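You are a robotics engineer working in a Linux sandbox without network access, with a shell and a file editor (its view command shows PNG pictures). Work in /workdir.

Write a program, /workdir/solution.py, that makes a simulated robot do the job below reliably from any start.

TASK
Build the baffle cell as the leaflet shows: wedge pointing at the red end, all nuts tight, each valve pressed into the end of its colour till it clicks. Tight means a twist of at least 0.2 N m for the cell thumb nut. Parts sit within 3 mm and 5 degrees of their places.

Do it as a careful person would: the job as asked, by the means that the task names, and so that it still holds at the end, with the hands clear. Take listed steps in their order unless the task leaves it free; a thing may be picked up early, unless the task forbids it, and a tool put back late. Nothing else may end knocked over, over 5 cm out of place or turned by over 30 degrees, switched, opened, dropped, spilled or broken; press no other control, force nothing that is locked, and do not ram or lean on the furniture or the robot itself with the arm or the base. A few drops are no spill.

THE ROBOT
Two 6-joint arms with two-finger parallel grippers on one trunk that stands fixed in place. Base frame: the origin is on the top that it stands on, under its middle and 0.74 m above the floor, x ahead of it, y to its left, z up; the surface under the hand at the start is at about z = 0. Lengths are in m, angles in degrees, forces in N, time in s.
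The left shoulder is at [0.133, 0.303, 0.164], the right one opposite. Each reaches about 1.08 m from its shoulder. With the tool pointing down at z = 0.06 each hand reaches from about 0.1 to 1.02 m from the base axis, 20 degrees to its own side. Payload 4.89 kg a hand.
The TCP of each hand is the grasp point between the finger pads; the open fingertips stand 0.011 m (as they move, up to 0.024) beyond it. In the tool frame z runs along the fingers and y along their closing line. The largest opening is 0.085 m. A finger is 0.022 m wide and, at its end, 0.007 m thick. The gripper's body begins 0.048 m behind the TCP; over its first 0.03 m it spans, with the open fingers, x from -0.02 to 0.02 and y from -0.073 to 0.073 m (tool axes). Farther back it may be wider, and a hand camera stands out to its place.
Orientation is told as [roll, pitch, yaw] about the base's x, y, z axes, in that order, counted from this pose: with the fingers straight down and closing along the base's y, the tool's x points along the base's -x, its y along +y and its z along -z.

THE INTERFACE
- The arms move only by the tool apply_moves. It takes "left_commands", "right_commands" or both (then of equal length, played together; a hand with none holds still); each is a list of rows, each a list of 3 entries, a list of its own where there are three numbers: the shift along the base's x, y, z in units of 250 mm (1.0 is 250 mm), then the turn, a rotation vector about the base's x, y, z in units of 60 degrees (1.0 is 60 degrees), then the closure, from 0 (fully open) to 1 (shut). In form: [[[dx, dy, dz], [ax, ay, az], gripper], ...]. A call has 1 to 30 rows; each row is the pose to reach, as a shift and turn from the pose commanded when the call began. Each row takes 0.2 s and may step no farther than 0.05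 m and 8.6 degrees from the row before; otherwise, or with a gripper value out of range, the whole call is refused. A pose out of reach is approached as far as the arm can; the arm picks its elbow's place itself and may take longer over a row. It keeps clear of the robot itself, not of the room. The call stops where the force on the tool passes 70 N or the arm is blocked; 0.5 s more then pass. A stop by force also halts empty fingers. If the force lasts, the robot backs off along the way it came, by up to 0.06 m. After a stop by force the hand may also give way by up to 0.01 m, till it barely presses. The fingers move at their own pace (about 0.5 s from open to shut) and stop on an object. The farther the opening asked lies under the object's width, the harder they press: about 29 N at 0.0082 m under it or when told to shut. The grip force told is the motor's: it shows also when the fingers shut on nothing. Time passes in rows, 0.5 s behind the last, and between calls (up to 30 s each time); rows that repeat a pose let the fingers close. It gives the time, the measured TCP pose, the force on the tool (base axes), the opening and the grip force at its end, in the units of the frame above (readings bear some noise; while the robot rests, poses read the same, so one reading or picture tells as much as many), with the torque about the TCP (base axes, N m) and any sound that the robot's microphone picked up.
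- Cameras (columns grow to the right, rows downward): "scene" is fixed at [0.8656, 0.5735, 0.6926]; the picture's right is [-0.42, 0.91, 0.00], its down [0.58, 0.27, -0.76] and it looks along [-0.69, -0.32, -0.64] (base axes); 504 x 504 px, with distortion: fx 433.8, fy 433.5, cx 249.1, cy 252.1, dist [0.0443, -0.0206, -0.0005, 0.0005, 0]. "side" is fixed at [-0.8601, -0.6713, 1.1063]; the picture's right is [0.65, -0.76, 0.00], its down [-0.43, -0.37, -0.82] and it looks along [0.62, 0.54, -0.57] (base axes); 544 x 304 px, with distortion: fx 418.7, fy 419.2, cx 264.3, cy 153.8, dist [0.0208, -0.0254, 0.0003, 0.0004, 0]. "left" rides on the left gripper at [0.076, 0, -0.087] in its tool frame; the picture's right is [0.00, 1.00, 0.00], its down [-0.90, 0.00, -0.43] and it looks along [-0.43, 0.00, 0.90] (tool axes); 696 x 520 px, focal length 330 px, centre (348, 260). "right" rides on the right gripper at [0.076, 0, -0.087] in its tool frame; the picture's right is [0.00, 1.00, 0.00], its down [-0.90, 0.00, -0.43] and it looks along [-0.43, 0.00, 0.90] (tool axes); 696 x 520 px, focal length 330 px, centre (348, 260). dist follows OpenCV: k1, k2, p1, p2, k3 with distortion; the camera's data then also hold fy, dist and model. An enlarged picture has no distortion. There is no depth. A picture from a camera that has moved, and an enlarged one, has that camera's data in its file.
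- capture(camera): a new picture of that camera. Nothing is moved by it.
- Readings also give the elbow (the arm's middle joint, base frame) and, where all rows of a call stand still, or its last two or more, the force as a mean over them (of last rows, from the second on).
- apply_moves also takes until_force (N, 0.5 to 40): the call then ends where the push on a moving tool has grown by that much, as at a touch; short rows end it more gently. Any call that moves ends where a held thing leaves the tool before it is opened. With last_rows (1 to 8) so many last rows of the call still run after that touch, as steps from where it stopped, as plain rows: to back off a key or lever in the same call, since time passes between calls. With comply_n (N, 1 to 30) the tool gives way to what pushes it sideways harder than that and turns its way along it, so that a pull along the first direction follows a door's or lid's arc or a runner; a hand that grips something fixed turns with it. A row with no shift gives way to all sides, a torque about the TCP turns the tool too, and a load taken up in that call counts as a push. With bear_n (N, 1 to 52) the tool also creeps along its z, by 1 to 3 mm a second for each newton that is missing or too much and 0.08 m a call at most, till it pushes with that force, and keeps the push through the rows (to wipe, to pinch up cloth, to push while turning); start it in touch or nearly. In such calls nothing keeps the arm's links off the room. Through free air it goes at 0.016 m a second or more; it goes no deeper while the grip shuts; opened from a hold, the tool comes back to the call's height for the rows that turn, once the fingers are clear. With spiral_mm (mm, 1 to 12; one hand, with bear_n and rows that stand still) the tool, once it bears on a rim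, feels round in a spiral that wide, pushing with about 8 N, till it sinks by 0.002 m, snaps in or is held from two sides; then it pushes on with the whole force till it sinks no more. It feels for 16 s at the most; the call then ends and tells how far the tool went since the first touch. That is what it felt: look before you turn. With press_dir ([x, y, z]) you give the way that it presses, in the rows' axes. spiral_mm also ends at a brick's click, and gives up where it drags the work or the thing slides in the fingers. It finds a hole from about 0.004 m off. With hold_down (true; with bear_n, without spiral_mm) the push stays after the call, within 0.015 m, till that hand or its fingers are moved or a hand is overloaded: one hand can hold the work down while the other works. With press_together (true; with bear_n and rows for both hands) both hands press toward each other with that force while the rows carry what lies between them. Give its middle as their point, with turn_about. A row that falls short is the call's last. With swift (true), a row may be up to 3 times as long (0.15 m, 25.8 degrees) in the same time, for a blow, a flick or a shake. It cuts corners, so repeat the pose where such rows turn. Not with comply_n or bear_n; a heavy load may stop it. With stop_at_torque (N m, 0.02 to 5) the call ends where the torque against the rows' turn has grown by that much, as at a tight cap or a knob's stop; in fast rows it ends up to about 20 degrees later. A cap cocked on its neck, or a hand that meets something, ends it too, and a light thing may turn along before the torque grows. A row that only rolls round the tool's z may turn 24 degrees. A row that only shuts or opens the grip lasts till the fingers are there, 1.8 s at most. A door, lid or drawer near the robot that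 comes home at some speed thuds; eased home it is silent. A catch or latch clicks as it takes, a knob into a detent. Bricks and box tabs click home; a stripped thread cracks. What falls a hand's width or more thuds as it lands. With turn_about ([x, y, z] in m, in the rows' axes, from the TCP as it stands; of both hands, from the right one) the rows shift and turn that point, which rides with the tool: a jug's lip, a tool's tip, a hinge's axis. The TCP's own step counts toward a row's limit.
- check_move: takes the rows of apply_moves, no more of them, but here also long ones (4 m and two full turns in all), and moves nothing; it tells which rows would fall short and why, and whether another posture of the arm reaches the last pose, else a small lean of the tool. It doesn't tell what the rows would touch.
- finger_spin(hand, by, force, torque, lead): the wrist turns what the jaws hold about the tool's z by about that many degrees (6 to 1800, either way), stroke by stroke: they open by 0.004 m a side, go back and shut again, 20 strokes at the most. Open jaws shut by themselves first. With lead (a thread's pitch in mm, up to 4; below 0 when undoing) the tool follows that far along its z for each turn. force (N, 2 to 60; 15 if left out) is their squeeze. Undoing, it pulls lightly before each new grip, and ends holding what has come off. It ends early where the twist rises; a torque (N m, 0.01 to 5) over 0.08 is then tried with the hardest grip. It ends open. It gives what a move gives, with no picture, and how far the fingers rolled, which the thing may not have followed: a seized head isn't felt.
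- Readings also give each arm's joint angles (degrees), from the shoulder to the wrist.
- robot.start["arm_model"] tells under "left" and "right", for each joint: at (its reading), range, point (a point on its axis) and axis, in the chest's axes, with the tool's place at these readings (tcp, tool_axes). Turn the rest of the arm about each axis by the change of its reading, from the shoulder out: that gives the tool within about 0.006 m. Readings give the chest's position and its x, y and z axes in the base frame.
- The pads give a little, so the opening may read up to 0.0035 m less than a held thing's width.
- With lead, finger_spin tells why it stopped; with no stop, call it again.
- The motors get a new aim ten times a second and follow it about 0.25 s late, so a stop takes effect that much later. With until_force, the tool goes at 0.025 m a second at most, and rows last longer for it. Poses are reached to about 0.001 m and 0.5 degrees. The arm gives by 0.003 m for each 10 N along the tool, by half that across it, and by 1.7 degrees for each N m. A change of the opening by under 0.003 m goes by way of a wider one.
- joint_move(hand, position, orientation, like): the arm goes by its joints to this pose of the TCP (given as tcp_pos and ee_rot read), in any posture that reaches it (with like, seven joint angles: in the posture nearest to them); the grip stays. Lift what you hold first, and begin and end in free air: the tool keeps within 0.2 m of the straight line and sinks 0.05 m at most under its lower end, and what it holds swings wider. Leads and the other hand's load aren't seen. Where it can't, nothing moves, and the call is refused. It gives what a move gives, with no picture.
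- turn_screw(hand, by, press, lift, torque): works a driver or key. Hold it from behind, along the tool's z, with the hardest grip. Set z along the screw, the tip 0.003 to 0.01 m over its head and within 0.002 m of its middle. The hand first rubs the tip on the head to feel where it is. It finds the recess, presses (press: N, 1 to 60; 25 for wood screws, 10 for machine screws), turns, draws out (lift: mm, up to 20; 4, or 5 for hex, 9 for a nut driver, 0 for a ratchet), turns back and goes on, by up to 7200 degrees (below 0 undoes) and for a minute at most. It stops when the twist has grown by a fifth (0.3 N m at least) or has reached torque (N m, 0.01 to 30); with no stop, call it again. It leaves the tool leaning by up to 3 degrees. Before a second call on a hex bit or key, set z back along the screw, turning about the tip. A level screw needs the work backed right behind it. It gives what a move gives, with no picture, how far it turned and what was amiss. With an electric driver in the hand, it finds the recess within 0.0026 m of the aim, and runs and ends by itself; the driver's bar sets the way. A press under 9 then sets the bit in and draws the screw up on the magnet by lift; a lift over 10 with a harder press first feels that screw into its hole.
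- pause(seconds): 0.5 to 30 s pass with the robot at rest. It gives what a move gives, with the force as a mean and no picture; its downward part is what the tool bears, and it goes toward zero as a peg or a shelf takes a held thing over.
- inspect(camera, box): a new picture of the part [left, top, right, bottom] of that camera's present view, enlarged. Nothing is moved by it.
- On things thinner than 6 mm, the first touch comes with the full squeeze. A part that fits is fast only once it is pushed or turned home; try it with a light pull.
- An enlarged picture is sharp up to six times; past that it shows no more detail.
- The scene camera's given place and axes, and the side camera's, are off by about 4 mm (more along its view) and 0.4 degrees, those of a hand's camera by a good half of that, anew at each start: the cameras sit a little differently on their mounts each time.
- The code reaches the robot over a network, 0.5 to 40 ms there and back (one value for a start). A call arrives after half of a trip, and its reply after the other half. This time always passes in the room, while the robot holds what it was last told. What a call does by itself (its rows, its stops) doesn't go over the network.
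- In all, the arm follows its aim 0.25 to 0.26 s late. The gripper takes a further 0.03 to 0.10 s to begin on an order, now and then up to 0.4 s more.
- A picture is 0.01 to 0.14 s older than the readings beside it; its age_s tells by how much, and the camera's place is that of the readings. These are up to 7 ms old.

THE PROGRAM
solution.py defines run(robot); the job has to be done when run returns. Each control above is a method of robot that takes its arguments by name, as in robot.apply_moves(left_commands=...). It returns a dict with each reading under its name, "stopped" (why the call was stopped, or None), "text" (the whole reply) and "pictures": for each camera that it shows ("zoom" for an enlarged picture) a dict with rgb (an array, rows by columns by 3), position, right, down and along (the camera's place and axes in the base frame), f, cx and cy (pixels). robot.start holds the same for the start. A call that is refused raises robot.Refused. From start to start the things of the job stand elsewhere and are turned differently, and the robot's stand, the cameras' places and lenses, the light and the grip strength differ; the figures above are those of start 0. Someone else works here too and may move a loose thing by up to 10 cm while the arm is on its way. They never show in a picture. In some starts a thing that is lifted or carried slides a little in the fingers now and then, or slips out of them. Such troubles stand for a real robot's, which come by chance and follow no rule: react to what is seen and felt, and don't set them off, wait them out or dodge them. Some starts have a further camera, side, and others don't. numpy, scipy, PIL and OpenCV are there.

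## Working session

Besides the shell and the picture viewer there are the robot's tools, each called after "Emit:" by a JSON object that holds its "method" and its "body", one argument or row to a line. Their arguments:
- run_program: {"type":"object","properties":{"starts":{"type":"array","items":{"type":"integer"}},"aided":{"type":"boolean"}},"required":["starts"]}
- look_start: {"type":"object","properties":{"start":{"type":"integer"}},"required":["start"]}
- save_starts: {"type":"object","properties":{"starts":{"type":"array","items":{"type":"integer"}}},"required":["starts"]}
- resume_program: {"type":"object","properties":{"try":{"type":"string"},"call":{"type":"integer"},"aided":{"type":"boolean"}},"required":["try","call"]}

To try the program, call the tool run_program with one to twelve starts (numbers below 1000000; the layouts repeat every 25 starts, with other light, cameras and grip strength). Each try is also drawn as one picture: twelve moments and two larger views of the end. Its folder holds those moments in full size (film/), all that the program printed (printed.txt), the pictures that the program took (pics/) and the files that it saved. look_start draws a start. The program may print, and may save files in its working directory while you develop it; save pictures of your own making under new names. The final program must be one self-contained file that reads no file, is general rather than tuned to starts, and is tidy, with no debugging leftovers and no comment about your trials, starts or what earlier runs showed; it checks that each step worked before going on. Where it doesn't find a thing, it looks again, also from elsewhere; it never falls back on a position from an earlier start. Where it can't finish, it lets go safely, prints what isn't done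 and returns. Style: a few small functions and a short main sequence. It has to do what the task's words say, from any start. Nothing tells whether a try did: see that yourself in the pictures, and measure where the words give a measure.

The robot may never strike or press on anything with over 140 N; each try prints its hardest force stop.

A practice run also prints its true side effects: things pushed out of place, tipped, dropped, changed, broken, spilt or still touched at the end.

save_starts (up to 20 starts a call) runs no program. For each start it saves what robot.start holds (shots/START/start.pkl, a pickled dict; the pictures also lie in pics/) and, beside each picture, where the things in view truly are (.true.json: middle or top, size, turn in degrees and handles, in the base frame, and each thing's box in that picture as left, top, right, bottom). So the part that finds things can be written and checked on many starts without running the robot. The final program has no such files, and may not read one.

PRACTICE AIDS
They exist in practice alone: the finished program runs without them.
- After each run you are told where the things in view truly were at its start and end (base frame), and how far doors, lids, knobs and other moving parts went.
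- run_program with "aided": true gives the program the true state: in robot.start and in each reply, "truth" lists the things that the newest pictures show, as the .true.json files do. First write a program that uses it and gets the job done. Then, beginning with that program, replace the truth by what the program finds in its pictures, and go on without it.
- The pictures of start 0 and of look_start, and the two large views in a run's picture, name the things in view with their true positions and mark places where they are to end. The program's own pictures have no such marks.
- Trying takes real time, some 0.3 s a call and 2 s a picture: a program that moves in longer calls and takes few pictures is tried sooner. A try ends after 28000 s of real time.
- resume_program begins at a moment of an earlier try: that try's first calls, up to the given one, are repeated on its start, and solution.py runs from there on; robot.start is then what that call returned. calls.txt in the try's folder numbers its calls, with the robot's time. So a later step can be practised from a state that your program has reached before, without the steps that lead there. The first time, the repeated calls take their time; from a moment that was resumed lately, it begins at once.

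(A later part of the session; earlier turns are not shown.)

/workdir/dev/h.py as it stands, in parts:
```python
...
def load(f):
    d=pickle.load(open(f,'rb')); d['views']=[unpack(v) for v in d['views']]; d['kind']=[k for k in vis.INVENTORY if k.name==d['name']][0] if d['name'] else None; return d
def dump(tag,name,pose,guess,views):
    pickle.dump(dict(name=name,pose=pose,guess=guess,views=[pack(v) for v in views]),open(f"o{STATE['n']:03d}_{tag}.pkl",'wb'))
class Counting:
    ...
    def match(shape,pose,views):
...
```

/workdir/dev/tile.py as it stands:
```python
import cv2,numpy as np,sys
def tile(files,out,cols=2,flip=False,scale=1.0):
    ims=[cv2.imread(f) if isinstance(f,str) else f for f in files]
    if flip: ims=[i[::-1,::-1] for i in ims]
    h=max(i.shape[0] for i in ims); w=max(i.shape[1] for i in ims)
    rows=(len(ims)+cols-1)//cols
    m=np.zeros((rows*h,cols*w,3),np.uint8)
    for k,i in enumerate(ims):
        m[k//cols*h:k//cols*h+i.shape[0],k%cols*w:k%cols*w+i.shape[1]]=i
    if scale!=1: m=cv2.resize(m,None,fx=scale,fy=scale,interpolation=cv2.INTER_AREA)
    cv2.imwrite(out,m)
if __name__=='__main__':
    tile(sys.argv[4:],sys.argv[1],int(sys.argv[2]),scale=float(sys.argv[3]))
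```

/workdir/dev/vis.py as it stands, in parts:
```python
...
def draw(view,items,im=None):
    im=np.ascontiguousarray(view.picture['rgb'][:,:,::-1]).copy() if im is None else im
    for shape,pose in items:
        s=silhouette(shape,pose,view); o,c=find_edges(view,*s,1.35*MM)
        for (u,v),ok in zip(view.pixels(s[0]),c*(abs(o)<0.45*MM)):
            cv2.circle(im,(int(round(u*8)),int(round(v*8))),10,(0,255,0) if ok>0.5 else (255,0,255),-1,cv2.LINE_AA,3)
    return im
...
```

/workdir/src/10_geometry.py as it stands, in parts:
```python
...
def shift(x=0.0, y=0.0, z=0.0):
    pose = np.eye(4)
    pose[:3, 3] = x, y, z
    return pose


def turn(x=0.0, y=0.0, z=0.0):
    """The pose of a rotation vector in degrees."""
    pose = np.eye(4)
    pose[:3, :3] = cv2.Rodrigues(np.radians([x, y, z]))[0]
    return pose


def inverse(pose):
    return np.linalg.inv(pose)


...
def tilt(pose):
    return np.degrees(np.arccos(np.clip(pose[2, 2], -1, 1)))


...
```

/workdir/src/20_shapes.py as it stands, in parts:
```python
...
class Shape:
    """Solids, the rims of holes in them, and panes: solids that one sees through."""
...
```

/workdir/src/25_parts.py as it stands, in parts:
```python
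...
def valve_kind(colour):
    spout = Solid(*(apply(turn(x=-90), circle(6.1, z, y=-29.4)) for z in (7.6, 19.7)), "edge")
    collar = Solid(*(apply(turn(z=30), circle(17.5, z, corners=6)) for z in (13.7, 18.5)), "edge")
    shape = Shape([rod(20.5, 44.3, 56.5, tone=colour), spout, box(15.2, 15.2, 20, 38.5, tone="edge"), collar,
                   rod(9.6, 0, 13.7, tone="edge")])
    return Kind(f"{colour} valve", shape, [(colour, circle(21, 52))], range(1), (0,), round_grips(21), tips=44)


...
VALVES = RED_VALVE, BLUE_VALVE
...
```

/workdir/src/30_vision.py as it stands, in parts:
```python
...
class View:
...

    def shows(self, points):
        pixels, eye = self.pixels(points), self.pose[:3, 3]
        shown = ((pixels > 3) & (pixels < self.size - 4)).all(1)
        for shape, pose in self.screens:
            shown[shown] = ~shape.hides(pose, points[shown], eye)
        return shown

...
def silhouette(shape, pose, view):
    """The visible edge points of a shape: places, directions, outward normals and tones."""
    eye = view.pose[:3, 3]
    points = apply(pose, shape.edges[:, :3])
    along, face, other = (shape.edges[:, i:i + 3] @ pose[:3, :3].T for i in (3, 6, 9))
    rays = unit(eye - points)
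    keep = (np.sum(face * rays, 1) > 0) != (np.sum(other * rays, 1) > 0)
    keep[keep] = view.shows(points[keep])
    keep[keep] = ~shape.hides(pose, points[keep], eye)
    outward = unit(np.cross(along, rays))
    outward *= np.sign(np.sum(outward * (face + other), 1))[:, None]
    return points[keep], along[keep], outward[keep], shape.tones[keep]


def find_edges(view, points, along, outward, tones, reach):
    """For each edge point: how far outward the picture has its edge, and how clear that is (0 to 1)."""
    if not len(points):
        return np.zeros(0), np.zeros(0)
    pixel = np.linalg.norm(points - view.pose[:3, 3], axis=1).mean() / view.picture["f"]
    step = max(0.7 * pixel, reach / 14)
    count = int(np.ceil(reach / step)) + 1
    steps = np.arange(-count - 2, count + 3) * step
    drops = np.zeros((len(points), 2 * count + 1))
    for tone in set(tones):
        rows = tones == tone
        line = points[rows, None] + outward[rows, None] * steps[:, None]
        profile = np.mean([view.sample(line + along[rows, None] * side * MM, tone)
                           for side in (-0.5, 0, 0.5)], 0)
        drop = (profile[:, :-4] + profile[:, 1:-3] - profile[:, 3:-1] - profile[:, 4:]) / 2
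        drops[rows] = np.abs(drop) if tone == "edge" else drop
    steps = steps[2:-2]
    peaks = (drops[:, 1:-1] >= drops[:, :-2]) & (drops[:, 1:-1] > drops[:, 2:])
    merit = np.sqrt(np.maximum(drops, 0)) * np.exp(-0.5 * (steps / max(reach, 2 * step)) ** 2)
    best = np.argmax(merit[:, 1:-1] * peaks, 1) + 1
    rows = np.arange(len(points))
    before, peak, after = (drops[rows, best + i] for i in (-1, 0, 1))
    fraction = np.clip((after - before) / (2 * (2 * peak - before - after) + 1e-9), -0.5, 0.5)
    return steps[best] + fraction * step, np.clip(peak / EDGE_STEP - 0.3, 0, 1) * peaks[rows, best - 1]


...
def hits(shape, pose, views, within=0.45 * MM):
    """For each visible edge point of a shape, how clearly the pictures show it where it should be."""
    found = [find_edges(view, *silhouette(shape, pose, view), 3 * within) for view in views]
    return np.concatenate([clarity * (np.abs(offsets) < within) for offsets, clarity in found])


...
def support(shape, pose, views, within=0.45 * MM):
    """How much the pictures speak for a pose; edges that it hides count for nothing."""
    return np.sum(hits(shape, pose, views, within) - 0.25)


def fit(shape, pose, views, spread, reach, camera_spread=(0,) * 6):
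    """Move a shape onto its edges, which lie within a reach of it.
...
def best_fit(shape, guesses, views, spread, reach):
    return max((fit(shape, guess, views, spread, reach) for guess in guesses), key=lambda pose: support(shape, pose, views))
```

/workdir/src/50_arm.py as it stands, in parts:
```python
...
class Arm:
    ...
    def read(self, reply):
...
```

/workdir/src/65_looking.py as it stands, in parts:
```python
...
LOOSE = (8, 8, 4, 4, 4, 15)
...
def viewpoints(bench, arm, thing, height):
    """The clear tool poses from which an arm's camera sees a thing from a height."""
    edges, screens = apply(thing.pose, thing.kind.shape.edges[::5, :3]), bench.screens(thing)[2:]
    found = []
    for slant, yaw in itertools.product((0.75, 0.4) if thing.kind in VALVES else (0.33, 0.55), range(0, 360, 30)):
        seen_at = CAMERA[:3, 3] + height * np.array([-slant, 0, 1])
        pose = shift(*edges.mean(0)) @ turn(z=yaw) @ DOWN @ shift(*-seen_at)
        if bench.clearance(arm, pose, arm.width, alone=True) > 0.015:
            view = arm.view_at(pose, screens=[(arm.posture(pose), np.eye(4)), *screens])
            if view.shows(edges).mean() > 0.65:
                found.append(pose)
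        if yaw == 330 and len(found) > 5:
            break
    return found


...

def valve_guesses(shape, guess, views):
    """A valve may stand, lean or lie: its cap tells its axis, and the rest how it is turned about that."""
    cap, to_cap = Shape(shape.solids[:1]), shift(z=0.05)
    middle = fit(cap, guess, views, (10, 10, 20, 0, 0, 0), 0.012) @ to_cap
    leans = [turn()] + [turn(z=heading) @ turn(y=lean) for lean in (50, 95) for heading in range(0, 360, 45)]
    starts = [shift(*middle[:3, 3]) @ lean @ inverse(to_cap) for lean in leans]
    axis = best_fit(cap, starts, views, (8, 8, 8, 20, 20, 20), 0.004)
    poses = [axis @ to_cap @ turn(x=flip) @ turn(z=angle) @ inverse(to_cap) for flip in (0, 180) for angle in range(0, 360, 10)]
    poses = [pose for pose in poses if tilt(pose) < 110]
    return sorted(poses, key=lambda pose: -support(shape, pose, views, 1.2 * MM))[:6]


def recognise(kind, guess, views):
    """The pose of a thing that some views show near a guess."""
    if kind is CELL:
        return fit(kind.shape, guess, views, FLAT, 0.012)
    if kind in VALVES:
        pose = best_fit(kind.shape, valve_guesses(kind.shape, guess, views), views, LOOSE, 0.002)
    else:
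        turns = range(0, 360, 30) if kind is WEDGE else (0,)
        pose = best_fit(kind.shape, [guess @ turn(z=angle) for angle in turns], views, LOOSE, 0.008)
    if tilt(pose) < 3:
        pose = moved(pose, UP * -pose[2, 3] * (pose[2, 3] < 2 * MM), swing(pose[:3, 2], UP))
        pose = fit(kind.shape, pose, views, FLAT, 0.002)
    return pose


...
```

View /tmp/a.jpg

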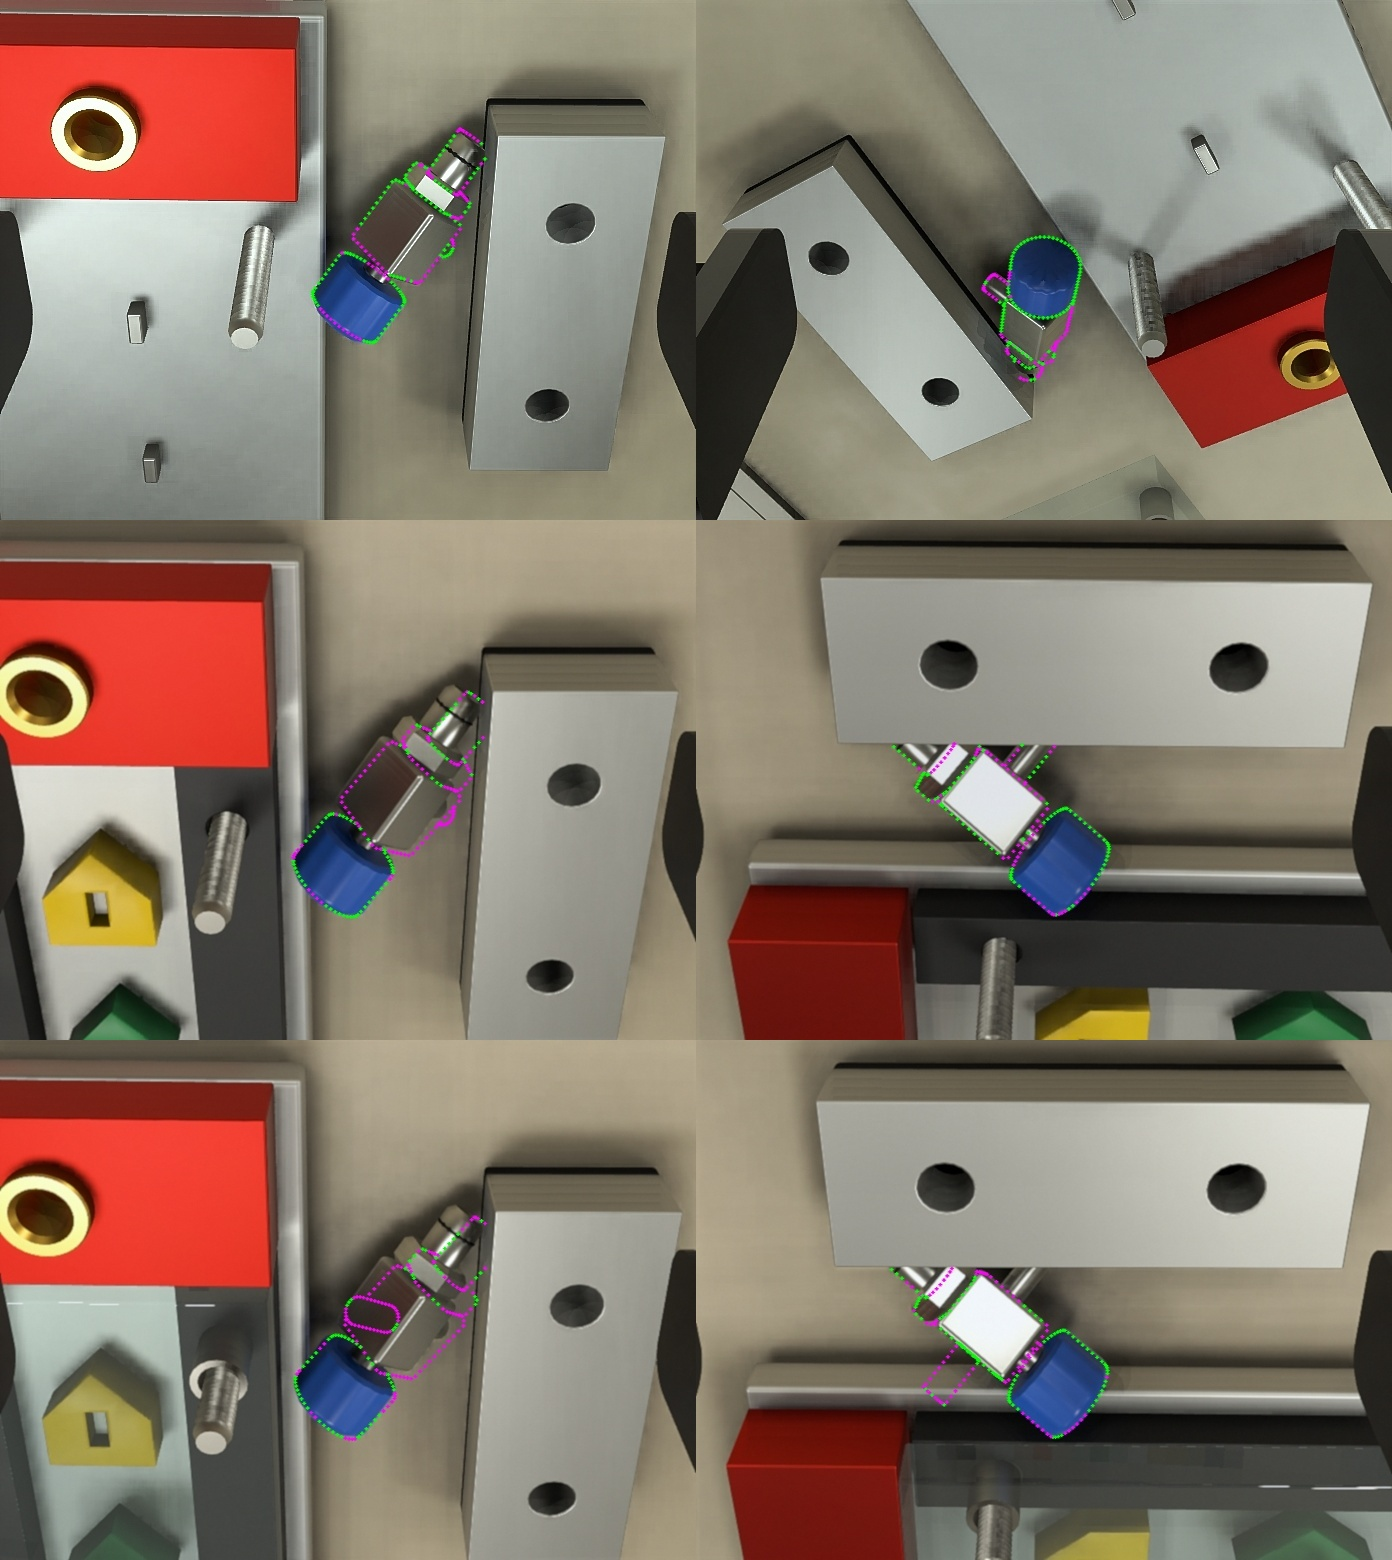

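```bash
cd /workdir; python3 - <<'E'
def sub(f,a,b):
    s=open(f).read(); assert s.count(a)==1,(f,a,s.count(a)); open(f,'w').write(s.replace(a,b))
sub('src/30_vision.py','''    keep = (np.sum(face * rays, 1) > 0) != (np.sum(other * rays, 1) > 0)
''','''    facing = np.sum([np.sum(normal * rays, 1) > 0 for normal in (face, other)], 0)
    keep = (facing == 1) | (facing == 2) & (shape.tones == "crease")
''')
sub('src/30_vision.py','np.abs(drop) if tone == "edge" else drop','np.abs(drop) if tone in ("edge", "crease") else drop')
sub('src/30_vision.py','''    found = [find_edges(view, *silhouette(shape, pose, view), 3 * within) for view in views]
    return np.concatenate([clarity * (np.abs(offsets) < within) for offsets, clarity in found])
''','''    found = []
    for view in views:
        slack = max(within, 1.6 * view.pixel_size(pose[:3, 3]))
        offsets, clarity = find_edges(view, *silhouette(shape, pose, view), 3 * slack)
        found.append(clarity * (np.abs(offsets) < slack))
    return np.concatenate(found)
''')
sub('src/30_vision.py','''    pixel = np.linalg.norm(points - view.pose[:3, 3], axis=1).mean() / view.picture["f"]
    step = max(0.7 * pixel, reach / 14)
''','''    step = max(0.7 * view.pixel_size(points.mean(0)), reach / 14)
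''')
sub('src/30_vision.py','''    def shows(self, points):''','''    def pixel_size(self, point):
        return np.linalg.norm(point - self.pose[:3, 3]) / self.picture["f"]

    def shows(self, points):''')
sub('src/25_parts.py','''for z in (13.7, 18.5)), "edge")''','''for z in (13.7, 18.5)), "crease")''')
sub('src/25_parts.py','''box(15.2, 15.2, 20, 38.5, tone="edge")''','''box(15.2, 15.2, 20, 38.5, tone="crease")''')
s=open('src/65_looking.py').read()
a=s.index('def valve_guesses('); b=s.index('def recognise(')
s=s[:a]+'''def recognise_valve(shape, guess, views):
    """A valve may stand, lean or lie: its cap tells its axis, and the rest how it is turned about that."""
    def about_cap(pose, *turns):
        poses = [pose @ to_cap @ first @ second @ inverse(to_cap) for first, second in itertools.product(*turns)]
        return [pose for pose in poses if tilt(pose) < 115]

    def best_of(poses):
        poses.sort(key=lambda pose: -support(shape, pose, views, MM))
        return best_fit(shape, poses[:6], views, LOOSE, 0.0015)

    cap, to_cap = Shape(shape.solids[:1]), shift(z=0.05)
    upright = fit(cap, shift(*(guess @ to_cap)[:3, 3]) @ inverse(to_cap), views, (10, 10, 20, 0, 0, 0), 0.012)
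    starts = about_cap(upright, [turn(z=heading) for heading in range(0, 360, 45)], [turn(y=50), turn(y=95)])
    pose = best_fit(cap, [upright, *starts], views, (8, 8, 8, 20, 20, 20), 0.004)
    nudges = [turn(x, y) for x in (-5, 0, 5) for y in (-5, 0, 5)]
    pose = best_of(about_cap(pose, [*nudges, *[turn(x=180) @ nudge for nudge in nudges]],
                             [turn(z=angle) for angle in range(0, 90, 15)]))
    pose = best_of(about_cap(pose, nudges[4:5], [turn(z=angle) for angle in range(0, 360, 10)]))
    return best_of(about_cap(pose, nudges, [turn(z=angle) for angle in range(0, 360, 90)]))


'''+s[b:]
s=s.replace('best_fit(kind.shape, valve_guesses(kind.shape, guess, views), views, LOOSE, 0.002)','recognise_valve(kind.shape, guess, views)')
open('src/65_looking.py','w').write(s)
E
cat > dev/t10.py <<'E'
import h,time
from vis import *
ims=[]
for f in sorted(sum([glob.glob(f'/workdir/runs/{r}/o*_examine.pkl') for r in sys.argv[2:]],[])):
    d=h.load(f)
    if sys.argv[1] not in d['name']: continue
    k=d['kind']; V=d['views']; t0=time.process_time()
    P=recognise(k,d['guess'],V); dt=time.process_time()-t0
    alt=[support(k.shape,fit(k.shape,P@turn(z=a),V,LOOSE,0.0015),V) for a in (90,180,270)] if k in VALVES else [0]
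    print(f.split('runs/')[1][:-12],d['name'],round(match(k.shape,P,V),2),(P[:3,3]/MM).round(1),'z',P[:3,2].round(2),'y',P[:3,1].round(2),'margin',round(support(k.shape,P,V)-max(alt),1),round(dt,1))
    ims.append(np.hstack([draw(v,[(k.shape,P)]) for v in V]))
pickle.dump(ims,open('/tmp/ims.pkl','wb'))
E
cd dev; python3 t10.py valve '019_*'
```

```text
019_start106/o004 red valve 0.62 [464.2 -14.8  -0. ] z [0. 0. 1.] y [-0.45  0.89 -0.  ] margin 18.0 2.5
019_start106/o005 blue valve 0.61 [390.1 206.5   6. ] z [-0.58 -0.77  0.28] y [ 0.52 -0.61 -0.6 ] margin 28.2 3.2
019_start106/o033 red valve 0.62 [463.3 -15.3  -0. ] z [-0.  0.  1.] y [-0.43  0.9  -0.  ] margin 13.1 1.8
019_start106/o034 blue valve 0.6 [389.6 205.6   5.1] z [-0.58 -0.76  0.29] y [ 0.56 -0.63 -0.54] margin 15.2 2.9
019_start106/o054 red valve 0.62 [463.3 -15.4  -0. ] z [-0.  0.  1.] y [-0.43  0.9  -0.  ] margin 11.7 1.8
019_start106/o055 blue valve 0.57 [389.9 205.5   5.6] z [-0.59 -0.76  0.28] y [ 0.55 -0.63 -0.55] margin 16.6 2.8
019_start106/o064 red valve 0.6 [463.3 -15.5  -0. ] z [-0.  0.  1.] y [-0.43  0.9  -0.  ] margin 3.9 1.8
019_start106/o065 blue valve 0.61 [389.4 205.5   4.9] z [-0.58 -0.76  0.3 ] y [ 0.54 -0.63 -0.56] margin 23.0 3.1
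019_start106/o068 red valve 0.59 [463.2 -15.5  -0. ] z [-0.  0.  1.] y [-0.43  0.9  -0.  ] margin -3.8 1.8
019_start106/o069 blue valve 0.59 [389.6 205.5   5. ] z [-0.58 -0.76  0.28] y [ 0.55 -0.63 -0.55] margin 25.2 3.1
019_start106/o072 red valve 0.6 [463.3 -15.5  -0. ] z [-0.  0.  1.] y [-0.44  0.9  -0.  ] margin 5.6 1.8
019_start106/o073 blue valve 0.58 [389.6 205.5   5. ] z [-0.58 -0.76  0.29] y [ 0.56 -0.63 -0.54] margin 34.9 3.7
019_start106/o076 red valve 0.58 [463.3 -15.5  -0. ] z [-0.  0.  1.] y [-0.43  0.9  -0.  ] margin -14.9 2.8
019_start106/o077 blue valve 0.6 [389.4 205.4   4.9] z [-0.58 -0.76  0.3 ] y [ 0.54 -0.63 -0.56] margin 21.4 4.7
019_start14/o004 red valve 0.65 [363.6 124.4  -0. ] z [ 0. -0.  1.] y [ 0.12 -0.99 -0.  ] margin 8.6 3.3
019_start14/o005 blue valve 0.73 [425.8 201.2   7.6] z [ 0. -0.  1.] y [ 1.   -0.02 -0.  ] margin 34.2 2.5
019_start14/o020 red valve 0.66 [362.5 124.7  -0. ] z [-0.  0.  1.] y [ 0.12 -0.99  0.  ] margin 24.6 3.0
019_start14/o021 blue valve 0.68 [425.  200.2   7.4] z [0. 0. 1.] y [ 1.    0.01 -0.  ] margin 31.0 2.1
019_start14/o024 red valve 0.58 [362.4 124.8  -0. ] z [-0.  0.  1.] y [ 0.13 -0.99  0.  ] margin 22.7 3.5
019_start14/o025 blue valve 0.71 [424.8 200.4   7.3] z [-0. -0.  1.] y [1.   0.02 0.  ] margin 29.0 2.3
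019_start14/o028 red valve 0.57 [362.5 124.8  -0. ] z [-0.  0.  1.] y [ 0.13 -0.99  0.  ] margin 10.7 3.1
019_start14/o029 blue valve 0.71 [425.  200.4   7.2] z [-0. -0.  1.] y [1.   0.02 0.  ] margin 39.7 2.0
019_start14/o032 red valve 0.59 [362.2 124.7  -0. ] z [-0.  0.  1.] y [ 0.13 -0.99  0.  ] margin 12.0 3.0
019_start14/o033 blue valve 0.65 [425.  200.3   7.3] z [0. 0. 1.] y [ 1.    0.01 -0.  ] margin 30.4 2.1
019_start14/o036 red valve 0.63 [362.5 124.7  -0. ] z [-0.  0.  1.] y [ 0.12 -0.99  0.  ] margin 10.5 2.5
019_start14/o037 blue valve 0.77 [424.8 200.6   7.3] z [-0. -0.  1.] y [1.   0.01 0.  ] margin 28.8 2.0
019_start9/o004 red valve 0.6 [416.   -6.6  -0. ] z [ 0. -0.  1.] y [-0.23 -0.97 -0.  ] margin 23.0 2.5
019_start9/o005 blue valve 0.59 [355.2 148.6  -0. ] z [-0.  0.  1.] y [-0.93  0.38 -0.  ] margin 8.3 2.4
019_start9/o091 red valve 0.66 [415.8  -7.   -0. ] z [-0.  0.  1.] y [-0.23 -0.97  0.  ] margin 10.8 2.8
019_start9/o092 blue valve 0.74 [355.2 148.3  -0. ] z [-0.  0.  1.] y [-0.92  0.39 -0.  ] margin 50.1 2.3
019_start9/o097 red valve 0.71 [415.9  -7.2  -0. ] z [0. 0. 1.] y [-0.23 -0.97  0.  ] margin 39.3 2.4
019_start9/o098 blue valve 0.66 [355.2 148.   -0. ] z [-0.  0.  1.] y [-0.92  0.38 -0.  ] margin 35.4 2.5
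019_start9/o101 red valve 0.74 [415.7  -6.9  -0. ] z [0. 0. 1.] y [-0.23 -0.97  0.  ] margin 43.8 3.4
019_start9/o102 blue valve 0.65 [354.8 148.   -0. ] z [-0.  0.  1.] y [-0.92  0.38 -0.  ] margin 16.6 3.3
019_start9/o107 red valve 0.66 [415.7  -7.1  -0. ] z [0. 0. 1.] y [-0.22 -0.97  0.  ] margin 24.8 2.3
019_start9/o108 blue valve 0.76 [355.1 148.2  -0. ] z [-0.  0.  1.] y [-0.92  0.39 -0.  ] margin 56.9 2.2
019_start9/o111 red valve 0.75 [416.   -6.9  -0. ] z [-0.  0.  1.] y [-0.23 -0.97  0.  ] margin 51.5 2.3
019_start9/o112 blue valve 0.66 [355. 148.   0.] z [-0. -0.  1.] y [-0.93  0.37 -0.  ] margin 44.4 2.5
```

```bash
cd /workdir; wc -l src/*.py dev/*.py; cat solution.py; ls runs
```

```text
   67 src/10_geometry.py
   92 src/20_shapes.py
   66 src/25_parts.py
  160 src/30_vision.py
   88 src/35_plan_view.py
   68 src/40_body.py
  145 src/50_arm.py
  122 src/60_bench.py
  170 src/65_looking.py
  107 src/70_plans.py
   99 src/80_handling.py
  169 src/90_main.py
   36 dev/ex.py
   18 dev/g1.py
   23 dev/g2.py
   20 dev/g3.py
   95 dev/h.py
   14 dev/mont.py
    5 dev/sol_dev.py
   10 dev/t1.py
   12 dev/t10.py
   18 dev/t2.py
   12 dev/t3.py
   23 dev/t4.py
   12 dev/t5.py
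   13 dev/t6.py
   18 dev/t7.py
   16 dev/t8.py
   19 dev/t9.py
   13 dev/tile.py
   73 dev/vis.py
   25 dev/vis0.py
 1828 total
import sys
sys.path.insert(0,'/workdir/dev')
import h,vis
def run(robot):
    vis.run(h.trace(robot))
003_start0
004_start0
005_start0
006_start3
007_start3
008_start14
008_start18
008_start3
008_start6
009_start3
010_start100
010_start101
010_start104
010_start106
010_start107
010_start108
010_start111
010_start113
010_start118
010_start120
010_start122
010_start123
011_start4
012_start14
012_start9
013_start9
014_start9
015_start9
016_start9
017_start9
018_start9
019_start106
019_start14
019_start9
```

```bash
cd /workdir; cat src/0*.py src/10_geometry.py src/20_shapes.py src/25_parts.py 2>/dev/null
```

```text
"""Builds the baffle cell: baffles, spacer strips, window, thumb nuts, valves."""
import functools
import itertools
from contextlib import suppress
from dataclasses import dataclass

import cv2
import numpy as np
from scipy.spatial.distance import cdist
from scipy.spatial.transform import Rotation

MM = 0.001
UP = np.array([0.0, 0.0, 1.0])


# ---------------------------------------------------------------- poses

def shift(x=0.0, y=0.0, z=0.0):
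    pose = np.eye(4)
    pose[:3, 3] = x, y, z
    return pose


def turn(x=0.0, y=0.0, z=0.0):
    """The pose of a rotation vector in degrees."""
    pose = np.eye(4)
    pose[:3, :3] = cv2.Rodrigues(np.radians([x, y, z]))[0]
    return pose


def inverse(pose):
    return np.linalg.inv(pose)


def apply(pose, points):
    return points @ pose[:3, :3].T + pose[:3, 3]


def unit(vectors):
    return vectors / (np.linalg.norm(vectors, axis=-1, keepdims=True) + 1e-12)


def difference(start, end):
    """Shift and rotation vector (degrees) from one pose to another, in base axes."""
    rotation = Rotation.from_matrix(end[:3, :3] @ start[:3, :3].T)
    return end[:3, 3] - start[:3, 3], rotation.as_rotvec(degrees=True)


def moved(pose, offset, rotation=(0, 0, 0)):
    """A pose shifted, and turned about its own origin, in base axes."""
    result = turn(*rotation) @ pose
    result[:3, 3] = pose[:3, 3] + offset
    return result


def gap(first, second):
    """Distance and angle between two poses."""
    return tuple(np.linalg.norm(part) for part in difference(first, second))


def tilt(pose):
    return np.degrees(np.arccos(np.clip(pose[2, 2], -1, 1)))


def swing(start, end):
    """The least rotation vector (degrees) that takes one direction into another."""
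    return unit(np.cross(start, end)) * np.degrees(np.arccos(np.clip(start @ end, -1, 1)))
# ---------------------------------------------------------------- shapes (sizes in mm)

def outline(corners, z):
    return np.c_[corners, np.full(len(corners), z)] * MM


def oblong(length, width, z, x=0, y=0):
    return outline(np.array([[-1, -1], [1, -1], [1, 1], [-1, 1]]) * [length / 2, width / 2] + [x, y], z)


def circle(diameter, z, x=0, y=0, corners=24):
    angles = np.arange(corners) * 2 * np.pi / corners
    return outline(np.c_[np.cos(angles), np.sin(angles)] * diameter / 2 + [x, y], z)


def sample_edges(starts, ends, faces, other_faces):
    """Rows of [point, direction, normal of one face, normal of the other] along straight edges."""
    rows = []
    for start, end, face, other in np.stack(np.broadcast_arrays(starts, ends, faces, other_faces), 1):
        length = np.linalg.norm(end - start)
        count = int(np.ceil(min(length / (1.7 * MM), 8 + length / (6.1 * MM))))
        rows += [np.r_[start + (end - start) * (i + 0.5) / count, unit(end - start), face, other]
                 for i in range(count)]
    return np.array(rows)


class Solid:
    """A convex body between two outlines. With a tone, its silhouette is looked for in pictures."""

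    def __init__(self, low, high, tone=None):
        self.tone, self.corners = tone, np.vstack([low, high])
        low_next, high_next = np.roll(low, -1, 0), np.roll(high, -1, 0)
        axis = unit(np.cross(low[1] - low[0], low[2] - low[1]))
        sides = unit(np.cross(low_next - low, high - low))
        self.normals = np.vstack([sides, axis, -axis])
        self.offsets = np.sum(self.normals * np.vstack([low, high[0], low[0]]), 1)
        self.edges = np.vstack([sample_edges(low, low_next, sides, -axis),
                                sample_edges(high, high_next, sides, axis),
                                sample_edges(low, high, sides, np.roll(sides, 1, 0))])

    def distance(self, points):
        return (points @ self.normals.T - self.offsets).max(-1)

    def hides(self, points, eye):
        """Which points lie behind this body as seen from the eye."""
        height = points @ self.normals.T - self.offsets + 0.2 * MM
        slope = (eye - points) @ self.normals.T + 1e-15
        enters = np.where(slope < 0, -height / slope, 0).max(1)
        leaves = np.where(slope > 0, -height / slope, 1).min(1)
        return enters < leaves


class Rim:
    """The rim of a hole in a top face; the tone is that of the inside."""

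    def __init__(self, corners, tone):
        following = np.roll(corners, -1, 0)
        outward = unit(np.cross(following - corners, UP))
        self.tone = tone
        self.edges = sample_edges(corners, following, 0.01 * outward + UP, 0.01 * outward - UP)


def box(length, width, bottom, top, x=0, y=0, tone=None):
    return Solid(oblong(length, width, bottom, x, y), oblong(length, width, top, x, y), tone)


def rod(diameter, bottom, top, x=0, y=0, tone=None):
    return Solid(circle(diameter, bottom, x, y), circle(diameter, top, x, y), tone)


def slab(corners, top, tone=None):
    return Solid(outline(corners, 0), outline(corners, top), tone)


class Shape:
    """Solids, the rims of holes in them, and panes: solids that one sees through."""

    def __init__(self, solids, rims=(), panes=()):
        self.opaque, self.solids = solids, [*solids, *panes]
        self.corners = np.vstack([solid.corners for solid in self.solids])
        shown = [feature for feature in [*solids, *rims] if feature.tone]
        self.edges = np.vstack([np.zeros((0, 12))] + [feature.edges for feature in shown])
        self.tones = np.array([feature.tone for feature in shown for _ in feature.edges])

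    def distance(self, pose, points):
        local = apply(inverse(pose), points)
        return np.min([solid.distance(local) for solid in self.solids], 0)

    def hides(self, pose, points, eye):
        back = inverse(pose)
        points, eye = apply(back, points), apply(back, eye)
        return np.any([solid.hides(points, eye) for solid in self.opaque], 0)
# ---------------------------------------------------------------- the parts, as the leaflet draws them
# The cell's x runs from the red end to the blue end. Each part's origin is on its underside.

STUDS = [(x, y) for x in (-78, 78) for y in (-33, 33)]
PLATE_TOP, KEY_TOP, PORT_TOP, SLEEVE_TOP, STUD_TOP = 13, 19, 35, 35, 51
ALL_ROUND = range(0, 360, 15)


@dataclass(frozen=True, eq=False)
class Kind:
    name: str
    shape: Shape
    marks: list               # (tone, outline): the patches that it shows from above
    turns: range              # the turns to look for it in, degrees
    alike: tuple = (0, 180)   # the turns that leave it the same
    grips: tuple = ()         # (place along x in mm, turn of the hand in degrees, width in mm)
    end_grips: tuple = ()     # further grips, good only for fetching it to a better place
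    tips: float = 2           # height of the fingertips over its underside while held, mm


def round_grips(width):
    return tuple((0, angle, width) for angle in ALL_ROUND)


def valve_kind(colour):
    spout = Solid(*(apply(turn(x=-90), circle(6.1, z, y=-29.4)) for z in (7.6, 19.7)), "edge")
    collar = Solid(*(apply(turn(z=30), circle(17.5, z, corners=6)) for z in (13.7, 18.5)), "crease")
    shape = Shape([rod(20.5, 44.3, 56.5, tone=colour), spout, box(15.2, 15.2, 20, 38.5, tone="crease"), collar,
                   rod(9.6, 0, 13.7, tone="edge")])
    return Kind(f"{colour} valve", shape, [(colour, circle(21, 52))], range(1), (0,), round_grips(21), tips=44)


def baffle_kind(name, tone, corners, alike, grips):
    shape = Shape([slab(corners, 10, tone)], [Rim(oblong(11, 4.9, 10), "edge")])
    return Kind(name, shape, [(tone, outline(corners, 7))], range(0, 360 // len(alike), 15), alike, grips)


CELL = Kind("cell base", Shape(
    [box(280, 100, 0, PLATE_TOP),
     box(38.5, 87.5, PLATE_TOP, 31, x=-120.1, tone="red"), rod(18.6, 31, PORT_TOP, x=-120.1, tone="green"),
     box(38.5, 87.5, PLATE_TOP, 31, x=120.1, tone="blue"), rod(18.6, 31, PORT_TOP, x=120.1, tone="yellow"),
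     *[rod(7.8, PLATE_TOP, STUD_TOP - 0.7, x, y) for x, y in STUDS]]),
    [("red", oblong(39, 88, 28, x=-120)), ("blue", oblong(39, 88, 28, x=120))], range(0, 360, 4), (0,))
WEDGE = baffle_kind("wedge baffle", "yellow", [(-16.8, 0), (-2.9, -12.9), (11.9, -12.9), (11.9, 12.9), (-2.9, 12.9)],
                    (0,), ((4, 0, 26), (4, 180, 26)))
DIAMOND = baffle_kind("diamond baffle", "green", [(-17.7, 0), (0, -14.8), (17.7, 0), (0, 14.8)],
                      (0, 180), tuple((0, angle, 23) for angle in (39.8, 140.2, 219.8, 320.2)))
BAR = baffle_kind("bar baffle", "orange", [(-8.8, -15.8), (8.8, -15.8), (8.8, 15.8), (-8.8, 15.8)],
                  (0, 180), ((0, 90, 18), (0, 270, 18), (0, 0, 32), (0, 180, 32)))
STRIP = Kind("spacer strip",
             Shape([box(198, 21.5, 0, 10, tone="dark")], [Rim(circle(9.4, 10, x), "edge") for x in (-78, 78)]),
             [("dark", oblong(198, 23, 7))], range(0, 180, 3), grips=((-27, 0, 22), (27, 180, 22)),
             end_grips=tuple((x, angle, 22) for x in (-85, -55, 55, 85) for angle in (0, 180)))
WINDOW = Kind("window", Shape(
    [rod(21.8, 4, 29.5), *[rod(12, 4, 12.5, x, y) for x, y in STUDS]],
    [Rim(circle(21.8, 29.5), "light"), *[Rim(circle(8.8, 12.5, x, y), "dark") for x, y in STUDS]], [box(198, 88, 0, 4)]),
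    [("glass", oblong(198, 88, 3)), ("light", circle(22, 28)), *[("dark", circle(10, 12, x, y)) for x, y in STUDS]],
    range(0, 180, 3), grips=round_grips(22), tips=13)
NUT = Kind("thumb nut", Shape([rod(27, 5.5, 14.3, tone="yellow"), rod(16, 0, 5.5)], [Rim(circle(8.7, 15), "edge")]),
           [("brass", circle(27, 11))], range(1), tuple(ALL_ROUND), round_grips(27), tips=4)
RED_VALVE, BLUE_VALVE = valve_kind("red"), valve_kind("blue")
STAND = Kind("fitting stand", Shape([box(110, 40, 0, 20)]), [("metal", oblong(112, 42, 16))], range(0, 180, 5))
LEAFLET = Kind("leaflet", Shape([Solid(oblong(195, 420, 0, x=97.5), oblong(10, 420, 268, x=145), "edge")]),
               [("paper", oblong(14, 420, 3, x=7))], range(-20, 21), (0,))
VALVES = RED_VALVE, BLUE_VALVE
INVENTORY = CELL, LEAFLET, STRIP, STRIP, WEDGE, DIAMOND, BAR, NUT, NUT, NUT, NUT, *VALVES, WINDOW, STAND
```

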